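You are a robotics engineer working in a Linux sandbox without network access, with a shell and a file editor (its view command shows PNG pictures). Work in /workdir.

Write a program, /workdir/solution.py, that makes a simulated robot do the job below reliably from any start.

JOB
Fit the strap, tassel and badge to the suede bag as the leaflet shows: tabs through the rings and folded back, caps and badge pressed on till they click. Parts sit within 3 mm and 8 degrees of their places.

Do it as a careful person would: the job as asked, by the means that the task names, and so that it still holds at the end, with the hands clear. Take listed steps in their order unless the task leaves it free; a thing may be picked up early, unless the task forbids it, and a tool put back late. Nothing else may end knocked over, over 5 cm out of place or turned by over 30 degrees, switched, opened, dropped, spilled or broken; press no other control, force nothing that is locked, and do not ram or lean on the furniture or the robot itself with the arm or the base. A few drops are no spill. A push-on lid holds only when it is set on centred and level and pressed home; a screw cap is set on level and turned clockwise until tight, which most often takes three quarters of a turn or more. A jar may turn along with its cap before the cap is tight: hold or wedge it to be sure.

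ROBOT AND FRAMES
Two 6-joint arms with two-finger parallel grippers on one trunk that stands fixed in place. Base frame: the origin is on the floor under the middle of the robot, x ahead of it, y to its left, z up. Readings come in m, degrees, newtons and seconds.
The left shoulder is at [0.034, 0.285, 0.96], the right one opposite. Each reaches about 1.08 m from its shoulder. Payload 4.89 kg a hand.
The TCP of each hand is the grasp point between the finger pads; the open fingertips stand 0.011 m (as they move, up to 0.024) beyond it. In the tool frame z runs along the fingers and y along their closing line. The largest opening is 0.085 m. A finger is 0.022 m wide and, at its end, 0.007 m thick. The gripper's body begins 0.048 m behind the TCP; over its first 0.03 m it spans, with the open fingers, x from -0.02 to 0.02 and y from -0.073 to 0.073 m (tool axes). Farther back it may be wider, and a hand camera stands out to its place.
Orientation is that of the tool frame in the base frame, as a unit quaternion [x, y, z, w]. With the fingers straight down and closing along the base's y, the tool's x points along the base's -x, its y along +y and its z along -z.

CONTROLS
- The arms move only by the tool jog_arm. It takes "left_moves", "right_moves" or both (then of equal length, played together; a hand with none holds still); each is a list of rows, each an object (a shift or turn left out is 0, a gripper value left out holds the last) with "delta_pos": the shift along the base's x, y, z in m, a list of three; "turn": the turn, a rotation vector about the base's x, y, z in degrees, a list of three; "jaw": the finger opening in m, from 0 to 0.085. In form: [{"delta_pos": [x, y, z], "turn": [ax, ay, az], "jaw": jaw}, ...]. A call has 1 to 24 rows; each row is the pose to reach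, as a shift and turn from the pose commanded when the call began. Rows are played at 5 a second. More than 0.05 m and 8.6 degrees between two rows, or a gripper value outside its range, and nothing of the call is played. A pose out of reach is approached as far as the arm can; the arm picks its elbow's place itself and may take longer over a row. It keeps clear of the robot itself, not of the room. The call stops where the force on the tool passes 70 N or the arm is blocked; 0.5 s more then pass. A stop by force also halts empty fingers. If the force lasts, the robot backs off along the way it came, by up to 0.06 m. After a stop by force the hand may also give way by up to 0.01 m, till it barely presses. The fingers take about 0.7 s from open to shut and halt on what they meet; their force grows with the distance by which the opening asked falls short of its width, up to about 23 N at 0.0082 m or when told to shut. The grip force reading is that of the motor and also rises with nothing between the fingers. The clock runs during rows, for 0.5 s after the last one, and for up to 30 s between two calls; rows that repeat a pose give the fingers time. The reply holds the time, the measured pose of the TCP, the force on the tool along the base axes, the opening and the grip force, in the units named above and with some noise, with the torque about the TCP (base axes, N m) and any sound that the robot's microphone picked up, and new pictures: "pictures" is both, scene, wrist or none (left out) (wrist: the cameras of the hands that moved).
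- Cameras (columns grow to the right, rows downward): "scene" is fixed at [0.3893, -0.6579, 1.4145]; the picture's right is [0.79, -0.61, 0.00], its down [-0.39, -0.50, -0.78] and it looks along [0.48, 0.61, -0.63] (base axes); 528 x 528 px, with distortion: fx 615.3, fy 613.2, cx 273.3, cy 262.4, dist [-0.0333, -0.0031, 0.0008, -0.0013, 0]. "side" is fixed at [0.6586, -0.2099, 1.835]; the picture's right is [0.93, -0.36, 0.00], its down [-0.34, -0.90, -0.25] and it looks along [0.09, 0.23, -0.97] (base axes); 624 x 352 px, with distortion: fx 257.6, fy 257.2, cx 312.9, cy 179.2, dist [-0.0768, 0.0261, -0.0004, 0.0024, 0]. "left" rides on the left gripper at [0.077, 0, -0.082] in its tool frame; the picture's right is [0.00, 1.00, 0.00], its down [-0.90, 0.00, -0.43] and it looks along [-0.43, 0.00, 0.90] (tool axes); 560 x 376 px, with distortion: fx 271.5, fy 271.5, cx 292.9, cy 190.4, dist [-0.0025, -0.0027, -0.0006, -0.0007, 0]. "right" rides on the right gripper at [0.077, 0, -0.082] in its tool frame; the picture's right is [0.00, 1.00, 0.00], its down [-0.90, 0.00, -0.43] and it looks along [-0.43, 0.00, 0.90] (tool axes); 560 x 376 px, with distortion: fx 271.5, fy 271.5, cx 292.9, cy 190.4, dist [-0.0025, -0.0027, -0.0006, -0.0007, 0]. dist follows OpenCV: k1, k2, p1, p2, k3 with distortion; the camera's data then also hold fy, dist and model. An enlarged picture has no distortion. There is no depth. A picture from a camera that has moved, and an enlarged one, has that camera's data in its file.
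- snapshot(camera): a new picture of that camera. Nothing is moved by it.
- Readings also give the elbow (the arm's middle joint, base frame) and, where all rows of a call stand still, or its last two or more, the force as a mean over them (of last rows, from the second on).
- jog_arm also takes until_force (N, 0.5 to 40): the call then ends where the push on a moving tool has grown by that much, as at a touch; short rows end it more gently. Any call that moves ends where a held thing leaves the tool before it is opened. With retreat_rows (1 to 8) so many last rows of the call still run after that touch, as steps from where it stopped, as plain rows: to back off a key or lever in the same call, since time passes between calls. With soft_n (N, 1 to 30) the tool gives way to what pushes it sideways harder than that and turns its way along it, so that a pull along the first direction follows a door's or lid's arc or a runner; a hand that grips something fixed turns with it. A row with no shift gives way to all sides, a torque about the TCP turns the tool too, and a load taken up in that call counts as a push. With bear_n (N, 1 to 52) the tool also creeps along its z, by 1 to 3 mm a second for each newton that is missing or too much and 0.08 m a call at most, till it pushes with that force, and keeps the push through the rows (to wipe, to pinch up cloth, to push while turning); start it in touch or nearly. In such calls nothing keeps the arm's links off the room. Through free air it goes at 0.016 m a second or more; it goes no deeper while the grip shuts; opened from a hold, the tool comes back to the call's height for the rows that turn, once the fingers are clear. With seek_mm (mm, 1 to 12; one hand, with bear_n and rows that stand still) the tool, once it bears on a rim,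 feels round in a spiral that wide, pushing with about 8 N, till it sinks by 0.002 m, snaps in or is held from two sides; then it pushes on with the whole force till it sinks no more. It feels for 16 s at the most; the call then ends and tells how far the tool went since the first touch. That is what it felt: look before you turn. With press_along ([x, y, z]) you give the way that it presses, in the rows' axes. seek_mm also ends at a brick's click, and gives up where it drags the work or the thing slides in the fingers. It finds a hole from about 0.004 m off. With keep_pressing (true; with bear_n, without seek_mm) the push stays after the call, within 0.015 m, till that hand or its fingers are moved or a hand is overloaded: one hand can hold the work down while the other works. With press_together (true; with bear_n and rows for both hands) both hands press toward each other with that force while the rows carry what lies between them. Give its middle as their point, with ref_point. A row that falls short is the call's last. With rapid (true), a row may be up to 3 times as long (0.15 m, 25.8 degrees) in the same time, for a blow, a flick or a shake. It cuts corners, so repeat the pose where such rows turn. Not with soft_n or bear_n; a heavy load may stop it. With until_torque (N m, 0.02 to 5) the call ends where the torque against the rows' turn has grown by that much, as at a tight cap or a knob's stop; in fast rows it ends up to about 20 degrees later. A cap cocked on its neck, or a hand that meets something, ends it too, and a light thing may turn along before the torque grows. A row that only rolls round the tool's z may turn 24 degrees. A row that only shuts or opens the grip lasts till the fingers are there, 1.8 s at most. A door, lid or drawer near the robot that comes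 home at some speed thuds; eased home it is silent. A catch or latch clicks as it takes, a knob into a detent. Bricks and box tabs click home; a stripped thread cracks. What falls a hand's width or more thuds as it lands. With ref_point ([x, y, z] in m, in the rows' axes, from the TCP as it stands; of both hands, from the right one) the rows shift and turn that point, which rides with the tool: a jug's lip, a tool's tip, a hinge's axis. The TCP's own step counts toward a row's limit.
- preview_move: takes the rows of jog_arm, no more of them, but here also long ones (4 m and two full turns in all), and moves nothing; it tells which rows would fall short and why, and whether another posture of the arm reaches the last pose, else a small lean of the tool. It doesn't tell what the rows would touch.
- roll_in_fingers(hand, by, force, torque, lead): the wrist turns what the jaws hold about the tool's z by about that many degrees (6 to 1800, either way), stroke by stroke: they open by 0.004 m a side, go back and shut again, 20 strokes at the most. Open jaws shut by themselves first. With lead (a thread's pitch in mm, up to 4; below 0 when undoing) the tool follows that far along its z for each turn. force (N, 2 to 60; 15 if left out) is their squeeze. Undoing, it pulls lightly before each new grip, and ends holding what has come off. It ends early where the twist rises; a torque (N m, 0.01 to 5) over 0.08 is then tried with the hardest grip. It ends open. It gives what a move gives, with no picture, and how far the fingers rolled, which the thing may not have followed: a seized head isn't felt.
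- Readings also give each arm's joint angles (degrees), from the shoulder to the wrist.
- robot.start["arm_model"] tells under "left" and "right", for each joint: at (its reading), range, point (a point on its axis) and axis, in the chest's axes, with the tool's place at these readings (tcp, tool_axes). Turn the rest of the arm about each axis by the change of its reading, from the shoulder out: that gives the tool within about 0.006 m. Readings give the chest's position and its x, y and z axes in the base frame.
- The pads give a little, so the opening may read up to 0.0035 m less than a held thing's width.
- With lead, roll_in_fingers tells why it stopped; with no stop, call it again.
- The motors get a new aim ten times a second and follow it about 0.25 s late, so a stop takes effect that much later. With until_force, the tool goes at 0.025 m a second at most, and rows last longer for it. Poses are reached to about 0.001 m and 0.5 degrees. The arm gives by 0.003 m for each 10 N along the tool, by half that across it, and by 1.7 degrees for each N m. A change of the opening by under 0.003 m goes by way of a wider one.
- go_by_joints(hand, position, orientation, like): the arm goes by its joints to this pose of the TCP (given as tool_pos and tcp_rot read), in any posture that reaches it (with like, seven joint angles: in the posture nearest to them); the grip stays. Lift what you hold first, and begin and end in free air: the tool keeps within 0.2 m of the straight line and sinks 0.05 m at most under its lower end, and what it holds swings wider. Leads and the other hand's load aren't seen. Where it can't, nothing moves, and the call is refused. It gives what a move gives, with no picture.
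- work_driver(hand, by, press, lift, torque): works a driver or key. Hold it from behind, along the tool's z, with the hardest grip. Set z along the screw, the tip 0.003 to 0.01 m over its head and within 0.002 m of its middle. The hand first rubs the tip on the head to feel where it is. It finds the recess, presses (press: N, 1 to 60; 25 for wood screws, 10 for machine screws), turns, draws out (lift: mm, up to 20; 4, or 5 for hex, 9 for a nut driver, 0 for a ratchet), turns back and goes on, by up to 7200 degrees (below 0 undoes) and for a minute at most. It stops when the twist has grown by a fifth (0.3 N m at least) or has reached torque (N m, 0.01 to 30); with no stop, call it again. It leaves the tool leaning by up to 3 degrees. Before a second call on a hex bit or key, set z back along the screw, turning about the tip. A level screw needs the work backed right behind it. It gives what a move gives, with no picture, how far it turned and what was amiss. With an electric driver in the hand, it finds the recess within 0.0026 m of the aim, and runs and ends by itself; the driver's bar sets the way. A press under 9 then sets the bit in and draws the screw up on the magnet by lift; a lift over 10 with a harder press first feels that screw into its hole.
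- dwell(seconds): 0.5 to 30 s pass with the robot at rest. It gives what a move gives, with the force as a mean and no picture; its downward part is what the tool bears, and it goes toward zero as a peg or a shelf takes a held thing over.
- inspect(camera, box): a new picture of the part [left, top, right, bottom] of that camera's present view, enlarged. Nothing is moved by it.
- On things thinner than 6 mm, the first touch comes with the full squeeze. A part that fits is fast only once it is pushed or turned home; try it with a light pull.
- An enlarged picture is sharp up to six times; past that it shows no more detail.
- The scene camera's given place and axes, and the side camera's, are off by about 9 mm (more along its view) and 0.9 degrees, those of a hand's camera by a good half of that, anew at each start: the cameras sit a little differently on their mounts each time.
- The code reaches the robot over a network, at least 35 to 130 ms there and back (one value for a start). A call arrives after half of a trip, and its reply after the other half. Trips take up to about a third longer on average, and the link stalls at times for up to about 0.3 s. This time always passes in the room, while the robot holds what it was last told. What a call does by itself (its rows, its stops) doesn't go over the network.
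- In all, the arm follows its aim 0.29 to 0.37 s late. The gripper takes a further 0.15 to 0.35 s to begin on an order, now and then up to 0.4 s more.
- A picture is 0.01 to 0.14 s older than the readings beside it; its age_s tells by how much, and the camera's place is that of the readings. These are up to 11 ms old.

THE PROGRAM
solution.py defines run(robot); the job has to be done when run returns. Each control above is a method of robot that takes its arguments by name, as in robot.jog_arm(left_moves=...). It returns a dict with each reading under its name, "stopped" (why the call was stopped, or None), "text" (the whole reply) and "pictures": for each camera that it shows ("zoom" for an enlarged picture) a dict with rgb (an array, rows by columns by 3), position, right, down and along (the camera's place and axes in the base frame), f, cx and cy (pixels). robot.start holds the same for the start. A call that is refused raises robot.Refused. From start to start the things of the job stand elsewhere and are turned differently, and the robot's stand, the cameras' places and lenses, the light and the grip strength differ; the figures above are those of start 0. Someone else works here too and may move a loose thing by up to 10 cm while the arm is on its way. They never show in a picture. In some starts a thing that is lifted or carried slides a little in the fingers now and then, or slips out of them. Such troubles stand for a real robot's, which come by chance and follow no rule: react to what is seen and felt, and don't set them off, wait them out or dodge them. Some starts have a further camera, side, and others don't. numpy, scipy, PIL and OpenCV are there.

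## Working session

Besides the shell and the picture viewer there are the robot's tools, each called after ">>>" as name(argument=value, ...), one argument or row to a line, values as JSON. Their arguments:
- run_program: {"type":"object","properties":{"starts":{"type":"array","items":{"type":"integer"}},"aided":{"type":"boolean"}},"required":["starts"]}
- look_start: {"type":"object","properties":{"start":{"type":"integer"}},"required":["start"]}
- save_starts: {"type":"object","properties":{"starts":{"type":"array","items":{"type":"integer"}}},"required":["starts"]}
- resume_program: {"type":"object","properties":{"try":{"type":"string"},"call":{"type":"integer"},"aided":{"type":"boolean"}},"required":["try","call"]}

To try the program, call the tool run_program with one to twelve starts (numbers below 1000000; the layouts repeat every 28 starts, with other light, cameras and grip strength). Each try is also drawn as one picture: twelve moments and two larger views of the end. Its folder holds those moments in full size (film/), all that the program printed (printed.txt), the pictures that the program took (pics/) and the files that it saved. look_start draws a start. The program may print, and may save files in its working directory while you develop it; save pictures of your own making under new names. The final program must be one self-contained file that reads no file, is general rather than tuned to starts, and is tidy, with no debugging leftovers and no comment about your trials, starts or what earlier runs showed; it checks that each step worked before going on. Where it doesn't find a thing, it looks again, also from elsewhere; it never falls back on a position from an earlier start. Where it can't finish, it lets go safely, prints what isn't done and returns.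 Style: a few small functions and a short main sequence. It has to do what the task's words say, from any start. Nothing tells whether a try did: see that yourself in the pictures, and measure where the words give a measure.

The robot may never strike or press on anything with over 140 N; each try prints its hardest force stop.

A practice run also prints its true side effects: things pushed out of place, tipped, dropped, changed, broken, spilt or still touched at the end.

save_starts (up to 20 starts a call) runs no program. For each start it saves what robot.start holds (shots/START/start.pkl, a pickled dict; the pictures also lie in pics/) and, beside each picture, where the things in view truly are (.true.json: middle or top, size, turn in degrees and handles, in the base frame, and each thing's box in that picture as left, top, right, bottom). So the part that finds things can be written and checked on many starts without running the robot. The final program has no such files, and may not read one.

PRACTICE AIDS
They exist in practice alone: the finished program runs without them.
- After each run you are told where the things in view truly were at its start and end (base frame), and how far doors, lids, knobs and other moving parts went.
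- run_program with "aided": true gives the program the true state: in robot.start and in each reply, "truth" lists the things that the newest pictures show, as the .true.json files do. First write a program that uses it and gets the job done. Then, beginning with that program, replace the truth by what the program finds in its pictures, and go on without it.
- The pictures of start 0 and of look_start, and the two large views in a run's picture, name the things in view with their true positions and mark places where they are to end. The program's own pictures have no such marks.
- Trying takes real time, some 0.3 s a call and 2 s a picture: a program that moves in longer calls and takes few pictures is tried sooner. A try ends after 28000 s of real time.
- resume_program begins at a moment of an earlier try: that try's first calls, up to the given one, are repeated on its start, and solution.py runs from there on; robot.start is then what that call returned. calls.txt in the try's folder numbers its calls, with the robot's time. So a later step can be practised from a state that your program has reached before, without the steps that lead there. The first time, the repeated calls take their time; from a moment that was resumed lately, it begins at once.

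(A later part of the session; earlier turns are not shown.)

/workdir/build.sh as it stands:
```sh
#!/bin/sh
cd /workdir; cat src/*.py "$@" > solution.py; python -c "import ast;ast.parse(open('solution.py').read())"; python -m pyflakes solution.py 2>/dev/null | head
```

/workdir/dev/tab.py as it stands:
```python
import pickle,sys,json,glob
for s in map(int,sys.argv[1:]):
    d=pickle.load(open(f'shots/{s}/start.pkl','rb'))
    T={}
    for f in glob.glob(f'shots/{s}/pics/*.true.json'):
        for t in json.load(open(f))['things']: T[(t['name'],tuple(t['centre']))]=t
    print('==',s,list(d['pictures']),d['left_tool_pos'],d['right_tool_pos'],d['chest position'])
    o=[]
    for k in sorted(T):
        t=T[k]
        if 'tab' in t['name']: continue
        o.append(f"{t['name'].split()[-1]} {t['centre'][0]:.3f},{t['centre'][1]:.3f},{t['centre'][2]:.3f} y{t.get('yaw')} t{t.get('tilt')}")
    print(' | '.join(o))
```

```bash
cd /workdir; nproc; ./build.sh dev/trace.py; wc -l solution.py; ls runs | tail -5; python dev/tab.py 2 5 8 3
```

```text
2
1501 solution.py
012_start13
012_start2
012_start4
012_start7
012_start9
== 2 ['scene', 'right', 'left', 'side'] [0.6349, 0.196, 1.0301] [0.5646, -0.4076, 1.0117] [-0.0002, 0.0, 0.96]
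badge 0.739,-0.459,0.761 y-106.0 t0 | strap 0.740,0.402,0.749 yNone tNone | tassel 0.668,-0.437,0.756 y49.0 t0 | board 0.742,-0.407,0.749 y-106.0 t0 | cap 0.733,-0.246,0.745 y-85.0 t0 | cap 0.778,-0.510,0.754 y15.0 t0 | cap 0.783,-0.456,0.754 y107.0 t180 | cap 0.797,-0.361,0.754 y49.0 t0 | cap 0.826,-0.246,0.745 y40.0 t0 | ring 0.698,0.322,0.745 y19.0 t0 | ring 0.793,0.219,0.745 y-5.0 t0 | bag 0.747,-0.043,0.775 y-100.0 t0
== 5 ['scene', 'right', 'left', 'side'] [0.5959, 0.0855, 1.005] [0.6548, -0.3494, 1.0786] [0.0001, -0.0, 0.96]
badge 0.758,-0.356,0.761 y-95.0 t0 | strap 0.757,0.364,0.750 yNone tNone | tassel 0.976,-0.292,0.747 y63.0 t0 | board 0.751,-0.305,0.749 y-95.0 t0 | cap 0.608,-0.167,0.745 y-147.0 t0 | cap 0.741,-0.436,0.745 y59.0 t0 | cap 0.741,-0.174,0.747 y179.0 t87 | cap 0.801,-0.350,0.754 y-5.0 t0 | cap 0.836,-0.398,0.754 y-47.0 t0 | ring 0.629,0.322,0.745 y-33.0 t0 | ring 0.682,0.239,0.745 y-67.0 t0 | bag 0.859,0.032,0.775 y-16.0 t0
== 8 ['scene', 'right', 'left', 'side'] [0.682, 0.3126, 1.0673] [0.6581, -0.3092, 1.0893] [0.0, 0.0001, 0.9601]
badge 0.756,-0.234,0.761 y-82.0 t0 | strap 0.691,0.293,0.760 yNone tNone | tassel 0.652,-0.214,0.756 y108.0 t0 | board 0.737,-0.186,0.749 y-82.0 t0 | cap 0.695,-0.285,0.754 y-67.0 t0 | cap 0.852,-0.171,0.754 y109.0 t0 | cap 0.881,-0.357,0.745 y-46.0 t0 | cap 0.894,-0.103,0.745 y-77.0 t0 | cap 0.923,-0.151,0.745 y-171.0 t0 | ring 0.661,0.300,0.745 y-166.0 t0 | ring 0.750,0.505,0.745 y159.0 t0 | bag 0.851,0.073,0.775 y178.0 t0
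== 3 ['scene', 'right', 'left', 'side'] [0.5167, 0.2174, 1.1046] [0.6914, -0.3355, 0.9998] [-0.0, 0.0001, 0.9601]
badge 0.773,-0.265,0.761 y-77.0 t0 | strap 0.681,0.373,0.751 yNone tNone | tassel 0.678,-0.215,0.756 y-65.0 t0 | board 0.750,-0.219,0.749 y-77.0 t0 | cap 0.843,-0.383,0.745 y-112.0 t0 | cap 0.858,-0.246,0.754 y8.0 t0 | cap 0.889,-0.155,0.747 y94.0 t85 | cap 0.892,-0.393,0.745 y-174.0 t0 | cap 0.917,-0.115,0.745 y73.0 t0 | ring 0.593,0.197,0.745 y-4.0 t0 | ring 0.618,0.411,0.745 y-66.0 t0 | bag 0.796,0.072,0.775 y-180.0 t0
```

>>> run_program(
  starts=[2,5,8,3],
  aided=true,
)

```text
start 2: the program ran to its end; ended at 83 s after 43 calls; force stops 0; side effects: sb ring right is still touched; sb strap is still touched; picture: runs/013_start2/film.png
truly, at the start (base frame, m): tan suede bag middle [0.747, -0.043, 0.775], turned -100.0 degrees; red tassel middle [0.668, -0.437, 0.756], turned 49.0 degrees; strap ring middle [0.698, 0.322, 0.745], turned 19.0 degrees; strap ring middle [0.793, 0.219, 0.745], turned -5.0 degrees; rivet cap middle [0.733, -0.246, 0.745], turned -85.0 degrees; rivet cap middle [0.797, -0.361, 0.754], turned 49.0 degrees; rivet cap middle [0.826, -0.246, 0.745], turned 40.0 degrees; rivet cap middle [0.783, -0.456, 0.754], turned 107.0 degrees; rivet cap middle [0.778, -0.51, 0.754], turned 15.0 degrees; brass badge middle [0.739, -0.459, 0.761], turned -106.0 degrees; rivet board middle [0.742, -0.407, 0.749], turned -106.0 degrees; left leather tab middle [0.832, 0.034, 0.831], turned to 0.0 degrees (shut 90.0, open 0.0); middle leather tab middle [0.771, -0.047, 0.821], turned to -0.0 degrees (shut 90.0, open 0.0); looped shoulder strap middle [0.74, 0.402, 0.749], its own corners [[0.705, 0.341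, 0.745], [0.782, 0.236, 0.746], [0.806, 0.233, 0.746], [0.682, 0.333, 0.745]], 95% lying open; right leather tab middle [0.802, -0.143, 0.831], turned to 0.0 degrees (shut 90.0, open 0.0)
truly, at the end (base frame, m): tan suede bag middle [0.748, 0.016, 0.775], turned 0.0 degrees; red tassel middle [0.668, -0.437, 0.756], turned 49.0 degrees; strap ring middle [0.709, 0.327, 0.757], turned 0.0 degrees; strap ring middle [0.839, 0.054, 0.816], turned -1.0 degrees; rivet cap middle [0.733, -0.246, 0.745], turned -85.0 degrees; rivet cap middle [0.797, -0.361, 0.754], turned 49.0 degrees; rivet cap middle [0.826, -0.246, 0.745], turned 40.0 degrees; rivet cap middle [0.783, -0.456, 0.754], turned 107.0 degrees; rivet cap middle [0.778, -0.51, 0.754], turned 15.0 degrees; brass badge middle [0.739, -0.459, 0.761], turned -106.0 degrees; right leather tab middle [0.839, 0.059, 0.807], turned to 81.3 degrees (shut 90.0, open 0.0); middle leather tab middle [0.748, 0.041, 0.821], turned to -0.1 degrees (shut 90.0, open 0.0); left leather tab middle [0.659, 0.087, 0.831], turned to 0.2 degrees (shut 90.0, open 0.0); looped shoulder strap middle [0.8, 0.285, 0.764], its own corners [[0.704, 0.341, 0.743], [0.828, 0.07, 0.813], [0.849, 0.07, 0.813], [0.699, 0.341, 0.767]], 89% lying open; leaflet middle [1.198, -0.063, 0.873], turned -93.0 degrees
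truly, parts that move: left leather tab turns from 90 (shut) to 0 (open) degrees: 0 at the start, 0 to 0.2 on the way, 0.2 at the end; middle leather tab turns from 90 (shut) to 0 (open) degrees: -0 at the start, -0.4 to 0.7 on the way, -0.1 at the end; right leather tab turns from 90 (shut) to 0 (open) degrees: 0 at the start, 0 to 81.3 on the way, 81.3 at the end
[43 t83] ~~~~~~^^^^^^^^^^^^^^^^^^^^^^^^^^^^^^^^^^^^^^^^^^^^^^^^^^^^^^^^^^^^^^^^^^^^^^
  File "solution.py", line 230, in between
    position, along = (np.linspace(start[:3, i], goal[:3, i], count + 1) for i in (3, 2))
    ^^^^^^^^^^^^^^^
  File "solution.py", line 230, in <genexpr>
    position, along = (np.linspace(start[:3, i], goal[:3, i], count + 1) for i in (3, 2))
                       ~~~~~~~~~~~^^^^^^^^^^^^^^^^^^^^^^^^^^^^^^^^^^^^^^
    y = _nx.arange(
        ~~~~~~~~~~^
        0, num, dtype=dt, device=device
        ^^^^^^^^^^^^^^^^^^^^^^^^^^^^^^^
    ).reshape((-1,) + (1,) * ndim(delta))
    ^
numpy._core._exceptions._ArrayMemoryError: Unable to allocate 186. PiB for an array with shape (26129982965112592,) and data type float64

[43 t83] real 91 pics 18

start 5: the program ran to its end; ended at 557 s after 294 calls; force stops 0; side effects: none; picture: runs/013_start5/film.png
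truly, at the start (base frame, m): tan suede bag middle [0.859, 0.032, 0.775], turned -16.0 degrees; red tassel middle [0.976, -0.292, 0.747], turned 63.0 degrees; strap ring middle [0.629, 0.322, 0.745], turned -33.0 degrees; strap ring middle [0.682, 0.239, 0.745], turned -67.0 degrees; rivet cap middle [0.836, -0.398, 0.754], turned -47.0 degrees; rivet cap middle [0.608, -0.167, 0.745], turned -147.0 degrees; rivet cap middle [0.741, -0.436, 0.745], turned 59.0 degrees; rivet cap middle [0.741, -0.174, 0.747], turned 179.0 degrees; rivet cap middle [0.801, -0.35, 0.754], turned -5.0 degrees; brass badge middle [0.758, -0.356, 0.761], turned -95.0 degrees; left leather tab middle [0.791, 0.124, 0.831], turned to 0.0 degrees (shut 90.0, open 0.0); middle leather tab middle [0.866, 0.056, 0.821], turned to -0.0 degrees (shut 90.0, open 0.0); rivet board middle [0.751, -0.305, 0.749], turned -95.0 degrees; right leather tab middle [0.965, 0.076, 0.831], turned to 0.0 degrees (shut 90.0, open 0.0); looped shoulder strap middle [0.757, 0.364, 0.75], its own corners [[0.648, 0.329, 0.745], [0.692, 0.256, 0.745], [0.701, 0.234, 0.745], [0.627, 0.342, 0.745]], 90% lying open
truly, at the end (base frame, m): tan suede bag middle [0.737, 0.082, 0.775], turned 1.0 degrees; red tassel middle [0.737, 0.072, 0.803], turned -179.0 degrees; strap ring middle [0.646, 0.175, 0.801], turned 5.0 degrees; strap ring middle [0.826, 0.18, 0.801], turned -6.0 degrees; rivet cap middle [0.736, 0.131, 0.81], turned -44.0 degrees; rivet cap middle [0.646, 0.13, 0.81], turned -103.0 degrees; rivet cap middle [0.647, 0.108, 0.81], turned 143.0 degrees; rivet cap middle [0.827, 0.112, 0.81], turned 68.0 degrees; rivet cap middle [0.826, 0.133, 0.81], turned -79.0 degrees; brass badge middle [0.813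, 0.042, 0.8], turned 1.0 degrees; looped shoulder strap middle [0.738, 0.305, 0.767], its own corners [[0.656, 0.192, 0.8], [0.816, 0.197, 0.8], [0.84, 0.194, 0.801], [0.633, 0.19, 0.8]], 97% lying open; left leather tab middle [0.646, 0.123, 0.803], turned to 89.9 degrees (shut 90.0, open 0.0)
truly, parts that move: left leather tab turns from 90 (shut) to 0 (open) degrees: 0 at the start, 0 to 90 on the way, 89.9 at the end; middle leather tab turns from 90 (shut) to 0 (open) degrees: -0 at the start, -0.6 to 90 on the way, 90 at the end; right leather tab turns from 90 (shut) to 0 (open) degrees: 0 at the start, 0 to 89.9 on the way, 89.8 at the end
[126 t247] press on the cap 2 of the right-hand tab: the cap is no longer where it was
[238 t455] press on the badge: the badge slipped out of the fingers
[268 t518] press on the badge: the badge did not click
[294 t557] Strap, tassel and badge are fitted.
[294 t557] real 599 pics 100

start 8: the program ran to its end; ended at 94 s after 45 calls; force stops 0; side effects: sb ring left is still touched; sb strap is still touched; picture: runs/013_start8/film.png
truly, at the start (base frame, m): tan suede bag middle [0.851, 0.073, 0.775], turned 178.0 degrees; red tassel middle [0.652, -0.214, 0.756], turned 108.0 degrees; strap ring middle [0.75, 0.505, 0.745], turned 159.0 degrees; strap ring middle [0.661, 0.3, 0.745], turned -166.0 degrees; rivet cap middle [0.894, -0.103, 0.745], turned -77.0 degrees; rivet cap middle [0.923, -0.151, 0.745], turned -171.0 degrees; rivet cap middle [0.852, -0.171, 0.754], turned 109.0 degrees; rivet cap middle [0.881, -0.357, 0.745], turned -46.0 degrees; rivet cap middle [0.695, -0.285, 0.754], turned -67.0 degrees; brass badge middle [0.756, -0.234, 0.761], turned -82.0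 degrees; looped shoulder strap middle [0.691, 0.293, 0.76], its own corners [[0.733, 0.494, 0.745], [0.677, 0.288, 0.746], [0.653, 0.282, 0.746], [0.755, 0.485, 0.745]], 79% lying open; rivet board middle [0.737, -0.186, 0.749], turned -82.0 degrees; right leather tab middle [0.758, 0.006, 0.831], turned to -0.0 degrees (shut 90.0, open 0.0); middle leather tab middle [0.85, 0.049, 0.821], turned to 0.0 degrees (shut 90.0, open 0.0)
truly, at the end (base frame, m): tan suede bag middle [0.745, 0.06, 0.775], turned 1.0 degrees; red tassel middle [0.652, -0.214, 0.756], turned 108.0 degrees; strap ring middle [0.837, 0.099, 0.816], turned 0.0 degrees; strap ring middle [0.651, 0.323, 0.745], turned 168.0 degrees; rivet cap middle [0.894, -0.103, 0.745], turned -77.0 degrees; rivet cap middle [0.923, -0.151, 0.745], turned -171.0 degrees; rivet cap middle [0.852, -0.171, 0.754], turned 109.0 degrees; rivet cap middle [0.881, -0.357, 0.745], turned -46.0 degrees; rivet cap middle [0.695, -0.285, 0.754], turned -67.0 degrees; brass badge middle [0.756, -0.234, 0.761], turned -82.0 degrees; right leather tab middle [0.835, 0.104, 0.807], turned to 81.8 degrees (shut 90.0, open 0.0); middle leather tab middle [0.745, 0.085, 0.821], turned to -0.3 degrees (shut 90.0, open 0.0); looped shoulder strap middle [0.736, 0.218, 0.775], its own corners [[0.847, 0.118, 0.816], [0.659, 0.305, 0.745], [0.636, 0.31, 0.745], [0.826, 0.113, 0.816]], 85% lying open; left leather tab middle [0.655, 0.13, 0.831], turned to 0.5 degrees (shut 90.0, open 0.0); leaflet middle [1.17, 0.142, 0.873], turned -78.0 degrees; rivet board middle [0.737, -0.186, 0.749], turned -82.0 degrees
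truly, parts that move: right leather tab turns from 90 (shut) to 0 (open) degrees: -0 at the start, -0 to 81.8 on the way, 81.8 at the end; middle leather tab turns from 90 (shut) to 0 (open) degrees: 0 at the start, -1 to 6.1 on the way, -0.3 at the end; left leather tab turns from 90 (shut) to 0 (open) degrees: -0 at the start, -0 to 0.5 on the way, 0.5 at the end
[45 t94] ~~~~~~^^^^^^^^^^^^^^^^^^^^^^^^^^^^^^^^^^^^^^^^^^^^^^^^^^^^^^^^^^^^^^^^^^^^^^
  File "solution.py", line 230, in between
    position, along = (np.linspace(start[:3, i], goal[:3, i], count + 1) for i in (3, 2))
    ^^^^^^^^^^^^^^^
  File "solution.py", line 230, in <genexpr>
    position, along = (np.linspace(start[:3, i], goal[:3, i], count + 1) for i in (3, 2))
                       ~~~~~~~~~~~^^^^^^^^^^^^^^^^^^^^^^^^^^^^^^^^^^^^^^
    y = _nx.arange(
        ~~~~~~~~~~^
        0, num, dtype=dt, device=device
        ^^^^^^^^^^^^^^^^^^^^^^^^^^^^^^^
    ).reshape((-1,) + (1,) * ndim(delta))
    ^
numpy._core._exceptions._ArrayMemoryError: Unable to allocate 186. PiB for an array with shape (26129982965112608,) and data type float64

[45 t94] real 118 pics 18

start 3: the program ran to its end; ended at 123 s after 70 calls; force stops 0; side effects: sb ring left is still touched; sb strap is still touched; picture: runs/013_start3/film.png
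truly, at the start (base frame, m): tan suede bag middle [0.796, 0.072, 0.775], turned -180.0 degrees; red tassel middle [0.678, -0.215, 0.756], turned -65.0 degrees; strap ring middle [0.618, 0.411, 0.745], turned -66.0 degrees; strap ring middle [0.593, 0.197, 0.745], turned -4.0 degrees; rivet cap middle [0.917, -0.115, 0.745], turned 73.0 degrees; rivet cap middle [0.843, -0.383, 0.745], turned -112.0 degrees; rivet cap middle [0.889, -0.155, 0.747], turned 94.0 degrees; rivet cap middle [0.892, -0.393, 0.745], turned -174.0 degrees; rivet cap middle [0.858, -0.246, 0.754], turned 8.0 degrees; brass badge middle [0.773, -0.265, 0.761], turned -77.0 degrees; rivet board middle [0.75, -0.219, 0.749], turned -77.0 degrees; right leather tab middle [0.707, 0.001, 0.831], turned to 0.0 degrees (shut 90.0, open 0.0); looped shoulder strap middle [0.681, 0.373, 0.751], its own corners [[0.637, 0.406, 0.745], [0.582, 0.214, 0.745], [0.606, 0.212, 0.746], [0.628, 0.428, 0.745]], 81% lying open; left leather tab middle [0.887, 0.001, 0.831], turned to 0.0 degrees (shut 90.0, open 0.0); middle leather tab middle [0.797, 0.047, 0.821], turned to -0.0 degrees (shut 90.0, open 0.0)
truly, at the end (base frame, m): tan suede bag middle [0.759, 0.072, 0.775], turned -10.0 degrees; red tassel middle [0.678, -0.215, 0.756], turned -65.0 degrees; strap ring middle [0.854, 0.09, 0.815], turned -11.0 degrees; strap ring middle [0.583, 0.194, 0.745], turned -75.0 degrees; rivet cap middle [0.917, -0.115, 0.745], turned 73.0 degrees; rivet cap middle [0.843, -0.383, 0.745], turned -112.0 degrees; rivet cap middle [0.889, -0.155, 0.747], turned 94.0 degrees; rivet cap middle [0.892, -0.393, 0.745], turned -174.0 degrees; rivet cap middle [0.858, -0.246, 0.754], turned 8.0 degrees; brass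 badge middle [0.773, -0.265, 0.761], turned -77.0 degrees; right leather tab middle [0.855, 0.099, 0.803], turned to 90.0 degrees (shut 90.0, open 0.0); middle leather tab middle [0.763, 0.092, 0.821], turned to -15.3 degrees (shut 90.0, open 0.0); looped shoulder strap middle [0.79, 0.231, 0.775], its own corners [[0.867, 0.105, 0.816], [0.596, 0.209, 0.746], [0.602, 0.186, 0.746], [0.847, 0.107, 0.815]], 100% lying open; left leather tab middle [0.683, 0.157, 0.831], turned to 0.0 degrees (shut 90.0, open 0.0); leaflet middle [1.076, -0.07, 0.873], turned -88.0 degrees; rivet board middle [0.75, -0.219, 0.749], turned -77.0 degrees
truly, parts that move: right leather tab turns from 90 (shut) to 0 (open) degrees: 0 at the start, 0 to 90 on the way, 90 at the end; left leather tab turns from 90 (shut) to 0 (open) degrees: 0 at the start, 0 to 0 on the way, 0 at the end; middle leather tab turns from 90 (shut) to 0 (open) degrees: -0 at the start, -15.3 to -0 on the way, -15.3 at the end
[38 t77] hang the strap ring on the right-hand tab: the strap ring is not where it seemed to be
[51 t94] hang the strap ring on the right-hand tab: the strap ring is not where it seemed to be
[70 t123] ~~~~~~^^^^^^^^^^^^^^^^^^^^^^^^^^^^^^^^^^^^^^^^^^^^^^^^^^^^^^^^^^^^^^^^^^^^^^
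  File "solution.py", line 230, in between
    position, along = (np.linspace(start[:3, i], goal[:3, i], count + 1) for i in (3, 2))
    ^^^^^^^^^^^^^^^
  File "solution.py", line 230, in <genexpr>
    position, along = (np.linspace(start[:3, i], goal[:3, i], count + 1) for i in (3, 2))
                       ~~~~~~~~~~~^^^^^^^^^^^^^^^^^^^^^^^^^^^^^^^^^^^^^^
    y = _nx.arange(
        ~~~~~~~~~~^
        0, num, dtype=dt, device=device
        ^^^^^^^^^^^^^^^^^^^^^^^^^^^^^^^
    ).reshape((-1,) + (1,) * ndim(delta))
    ^
numpy._core._exceptions._ArrayMemoryError: Unable to allocate 186. PiB for an array with shape (26129982965112576,) and data type float64

[70 t123] real 132 pics 30
```

```bash
cd /workdir && cat runs/013_start5/trace.txt | cut -c1-230 | head -150
```

```text
0 t0  ===== find the bag
1 t2   . l (598.6 362.0 1170.4) F [0.1, 0.4, 0.0] w 0.085
1 t2   . r (599.4 -359.1 1171.9) F [0.4, -0.1, -0.1] w 0.085
2 t2   look l pic 0
3 t2   look r pic 1
3 t2  survey  (854.3 26.4 796.0)y-15.6t0TRUE bag (3.0 6.7 -21.0)y-0t0
3 t2  ===== gauge the left camera
5 t7   look l pic 2
5 t7   search 0.58 (861.1 26.2 789.9)y-15.7t1
7 t12   look l pic 3
7 t12   search 0.70 (856.8 24.8 788.7)y-15.7t1
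9 t16   look l pic 4
9 t16   search 0.64 (857.9 31.1 788.9)y-15.6t0
9 t16  calibrate  (4.0 2.9 -5.5)(857.4 27.9 796.0)y-15.8t0TRUE bag (0.5 4.4 -21.0)y-0t0
9 t16  ===== gauge the right camera
12 t26   look r pic 5
12 t26   search 0.62 (855.9 34.4 798.3)y-15.5t1
14 t31   look r pic 6
14 t31   search 0.58 (862.8 25.2 799.3)y-15.9t1
16 t35   look r pic 7
16 t35   search 0.60 (852.2 23.2 796.8)y-15.6t1
16 t35  calibrate  (1.0 -4.9 -0.5)(857.5 27.8 796.0)y-15.2t0TRUE bag (0.4 4.4 -21.0)y-1t0
16 t35  ===== lay out the bag
17 t40   . l (600.1 360.1 1170.0) F [-1.1, 0.1, -0.8] w 0.085
17 t40   . r (599.6 -361.7 1170.1) F [-0.6, -0.2, 0.5] w 0.085
18 t40   look l pic 8
19 t40   look r pic 9
19 t40  survey  (856.4 26.7 796.0)y-15.8t0TRUE bag (1.1 5.8 -21.0)y-0t0
19 t40  > lead_bag  n=12
21 t45   look l pic 10
21 t45    search 0.70 (857.1 28.2 796.0)y-15.8t0
21 t45   track_bag  TRUE bag (0.8 4.2 -21.0)y-0t0
22 t48   . l (864.1 54.0 835.1) F [0.5, -0.5, 1.5] w 0.0362
23 t50   . l (864.9 55.6 834.9) F [1.3, 3.2, -0.4] w 0.0032
25 t55   . l (747.4 105.6 836.0) F [0.0, -0.1, 0.3] w 0.0325
26 t56  lead_bag  goal (746.4 76.7 796.0)y0.0t0
27 t59   . l (599.3 361.0 1170.3) F [0.6, 0.2, 0.1] w 0.0854
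27 t59   . r (599.2 -359.7 1169.7) F [-0.4, 0.4, 0.2] w 0.085
28 t59   look l pic 11
29 t59   look r pic 12
29 t59  survey  (746.8 76.2 796.0)y-0.4t0TRUE bag (1.1 4.8 -21.0)y0t0
29 t59  > lead_bag  n=10
31 t64   look l pic 13
31 t64    search 0.70 (747.0 76.9 796.0)y-0.5t0
31 t64   track_bag  TRUE bag (0.9 4.1 -21.0)y0t0
32 t67   . l (747.6 104.1 836.3) F [-0.1, -1.0, 0.6] w 0.036
33 t69   . l (747.5 105.4 836.0) F [-0.8, 2.4, 0.4] w 0.0032
35 t74   . l (736.7 105.0 836.2) F [-0.3, 0.4, -0.3] w 0.0339
36 t76  lead_bag  goal (733.5 76.2 796.0)y0.0t0
37 t79   . l (600.8 360.6 1169.5) F [0.6, 0.2, -0.2] w 0.0855
37 t79   . r (599.5 -359.4 1170.7) F [-0.2, 0.2, -0.9] w 0.085
38 t79   look l pic 14
39 t79   look r pic 15
39 t79  survey  (736.7 75.4 796.0)y0.7t0TRUE bag (1.3 4.6 -21.0)y0t0
39 t79  ===== hang the strap ring on the right-hand tab
39 t79  > thread  strap ring on the right-hand tab
41 t81   look l pic 16
42 t81   look l pic 17
42 t81   fit_lying 0.562 (680.6 238.0 745.0)y-67.6t0 TRUE d(1.4 1.0 -0.0)y-67.0t0
44 t86    look l pic 18
44 t86    fit_lying 0.518 (681.3 238.6 745.1)y-67.1t0 TRUE d(0.7 0.4 -0.1)y-67.0t0
44 t86   examine (681.3 238.6 745.1)y-67.1t0 
44 t86   ways_to_hold n=99 
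44 t86   way_to_seat Load[(0.0 26.7 19.5) z[-0.   -0.59 -0.81] x[-0.  -0.8  0.6] w0.024] (90.0 101.5 5.0)y0.0t0 
44 t86   > take  left (681.3 238.6 745.1)y-67.1t0 Load[(0.0 26.7 19.5) z[-0.   -0.59 -0.81] x[-0.  -0.8  0.6] w0.024]
46 t90    look l pic 19
46 t90    search 0.50 (681.4 238.7 745.1)y-66.5t0
47 t92    . l (707.1 247.9 764.5) F [-0.9, -0.6, 3.2] w 0.0406
48 t94    . l (707.6 248.5 765.8) F [-0.6, 1.7, 6.0] w 0.0239
51 t99   look l pic 20
51 t99    search 0.56 (736.9 76.0 796.0)y0.7t0
51 t99   track_bag  TRUE bag (1.1 4.0 -21.0)y0t0
51 t99    search 0.29 (10.5 -0.0 33.2)y89.6t144
51 t99    search 0.36 (12.8 0.2 29.3)y89.1t139
51 t99   check_grip  TRUE d(0.7 -0.2 -4.4)y0.0t1
51 t99   measure_fold -4.000 TRUE right lea 0.0; middle le 0.3; left leat 0.0
53 t106   . l (825.2 189.9 832.7) F [0.0, -0.3, -0.7] w 0.0239
54 t108   . l (825.5 206.5 818.3) F [0.4, -0.4, 4.4] w 0.0239
55 t110   . l (825.5 206.8 818.3) F [0.2, 0.4, 0.0] w 0.0403
56 t112  thread  TRUE ring (92.3 98.9 4.0)y-9t11; right lea 56.6; middle le 0.3; left leat 0.0
56 t112  ===== hang the strap ring on the left-hand tab
56 t112  > thread  strap ring on the left-hand tab
58 t115   look l pic 21
59 t115   look l pic 22
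59 t115   fit_lying 0.563 (628.5 322.0 744.9)y-30.1t4 TRUE d(0.5 -0.0 0.1)y-30.0t0
61 t120    look l pic 23
61 t120    fit_lying 0.512 (628.3 322.5 745.0)y-31.0t0 TRUE d(0.7 -0.5 -0.0)y-30.0t0
61 t120   examine (628.3 322.5 745.0)y-31.0t0 
61 t120   ways_to_hold n=551 
61 t120   way_to_seat Load[(0.0 15.0 19.6) z[-0.  0. -1.] x[ 0. -1. -0.] w0.024] (-90.0 101.5 5.0)y0.0t0 
61 t120   > take  left (628.3 322.5 745.0)y-31.0t0 Load[(0.0 15.0 19.6) z[-0.  0. -1.] x[ 0. -1. -0.] w0.024]
63 t124    look l pic 24
63 t124    search 0.51 (627.9 322.1 745.0)y-30.2t0
64 t126    . l (637.0 334.5 764.2) F [-0.3, 0.3, 0.3] w 0.0401
65 t128    . l (637.0 334.5 764.3) F [0.2, -0.5, 0.5] w 0.024
68 t132   look l pic 25
68 t132    search 0.52 (736.7 75.5 796.0)y0.7t0
68 t132   track_bag  TRUE bag (1.3 4.5 -21.0)y0t0
68 t132    search 0.30 (15.2 -0.0 19.3)y89.7t179
68 t132    search 0.39 (11.9 0.0 22.7)y-269.9t179
68 t132   check_grip  TRUE d(0.1 -2.8 3.2)y1.0t0
68 t132   measure_fold 0.000 TRUE left leat 0.0; middle le 0.3; right lea 56.6
70 t140   . l (646.0 171.6 839.8) F [-0.4, -1.2, -0.4] w 0.024
71 t142   . l (646.6 189.3 823.1) F [0.0, 0.4, 0.3] w 0.024
72 t143   . l (646.6 189.3 823.0) F [-0.4, 0.2, 0.5] w 0.0398
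73 t144  thread  TRUE ring (-88.6 100.6 4.0)y3t13; ring (92.4 99.5 4.0)y-9t11; left leat 47.8; middle le 0.3; right lea 56.6
73 t144  ===== fold the right-hand tab
73 t144  > fold  strap ring on the right-hand tab
75 t147   look l pic 26
75 t147    search 0.45 (737.2 76.3 796.0)y0.7t0
75 t147   track_bag  TRUE bag (0.8 3.7 -21.0)y0t0
75 t147   measure_fold 57.000 TRUE right lea 56.6; middle le 0.3; left leat 47.8
77 t152   . l (827.1 119.6 829.1) F [-0.1, 1.0, 1.3] w 0.0101 heard: click stopped in row 14 (left hand): F
78 t153   . l (826.4 119.8 861.6) F [-0.5, -0.3, -0.4] w 0.0101
78 t153  fold  TRUE ring (-88.9 99.9 4.0)y3t13; ring (91.1 99.6 5.0)y-8t4; right lea 87.2; middle le 0.3; left leat 47.8
78 t153  ===== fold the left-hand tab
78 t153  > fold  strap ring on the left-hand tab
80 t155   look l pic 27
80 t155    search 0.45 (736.8 75.3 796.0)y0.5t0
80 t155   track_bag  TRUE bag (1.3 4.7 -21.0)y1t0
80 t155   measure_fold 47.000 TRUE left leat 47.8; middle le 0.3; right lea 87.2
82 t161   . l (647.1 117.4 828.7) F [-0.2, -0.1, 1.8] w 0.0101 heard: click stopped in row 15 (left hand): F
83 t162   . l (645.5 118.1 862.1) F [-0.3, 0.0, 0.4] w 0.0101
83 t162  fold  TRUE ring (-88.9 99.4 5.0)y5t3; ring (91.1 100.9 5.0)y-7t4; left leat 90.0; middle le 0.3; right lea 87.3
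83 t162  ===== press on the cap 1 of the right-hand tab
83 t162  > press_on  cap 1 of the right-hand tab
86 t167   look r pic 28
87 t167   look r pic 29
87 t167   fit_lying 0.365 (739.4 -174.0 747.0)y-91.8t86 TRUE d(1.6 0.0 0.0)y179.0t87
89 t172    look r pic 30
89 t172    fit_lying 0.408 (740.6 -173.8 747.0)y-91.1t86 TRUE d(0.4 -0.2 -0.0)y179.0t87
91 t175    look r pic 31
91 t175    fit_lying 0.401 (740.6 -173.8 747.0)y-91.3t86 TRUE d(0.4 -0.2 -0.0)y179.0t87
91 t175   examine (740.6 -173.8 747.0)y-91.3t86 
91 t175   ways_to_hold n=1877 
91 t175   way_to_seat   
91 t175   way_to_right Load[(-19.9 0.0 6.9) z[ 0.98  0.   -0.19] x[ 0.2 -0.   1. ] w0.0136] (740.0 -148.0 748.0)y-221.3t20 
91 t175   > take  right (740.6 -173.8 747.0)y-91.3t86 Load[(-19.9 0.0 6.9) z[ 0.98  0.   -0.19] x[ 0.2 -0.   1. ] w0.0136]
93 t182    look r pic 32
93 t182    search 0.30 (740.5 -174.0 747.0)y-91.5t86
94 t184    . r (740.0 -180.0 766.0) F [-0.2, -0.2, 0.0] w 0.0292
95 t186    . r (740.0 -180.1 765.9) F [0.3, 0.3, 0.9] w 0.0138
95 t186   > put_down  right (740.0 -148.0 748.0)y-221.3t20
97 t193    . r (752.1 -158.3 762.0) F [0.4, 0.7, 1.0] w 0.0138 stopped in row 5 (right hand): F
98 t194    . r (752.2 -158.3 762.0) F [-0.2, 0.5, 0.5] w 0.0293
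101 t199   look r pic 33
102 t199   look r pic 34
102 t199   fit_lying 0.515 (802.3 -349.9 754.0)y-137.9t0 TRUE d(-1.3 -0.1 -0.0)y-5.0t0
104 t203    look r pic 35
104 t203    fit_lying 0.604 (800.7 -350.1 754.0)y-48.3t0 TRUE d(0.3 0.1 0.0)y-5.0t0
```

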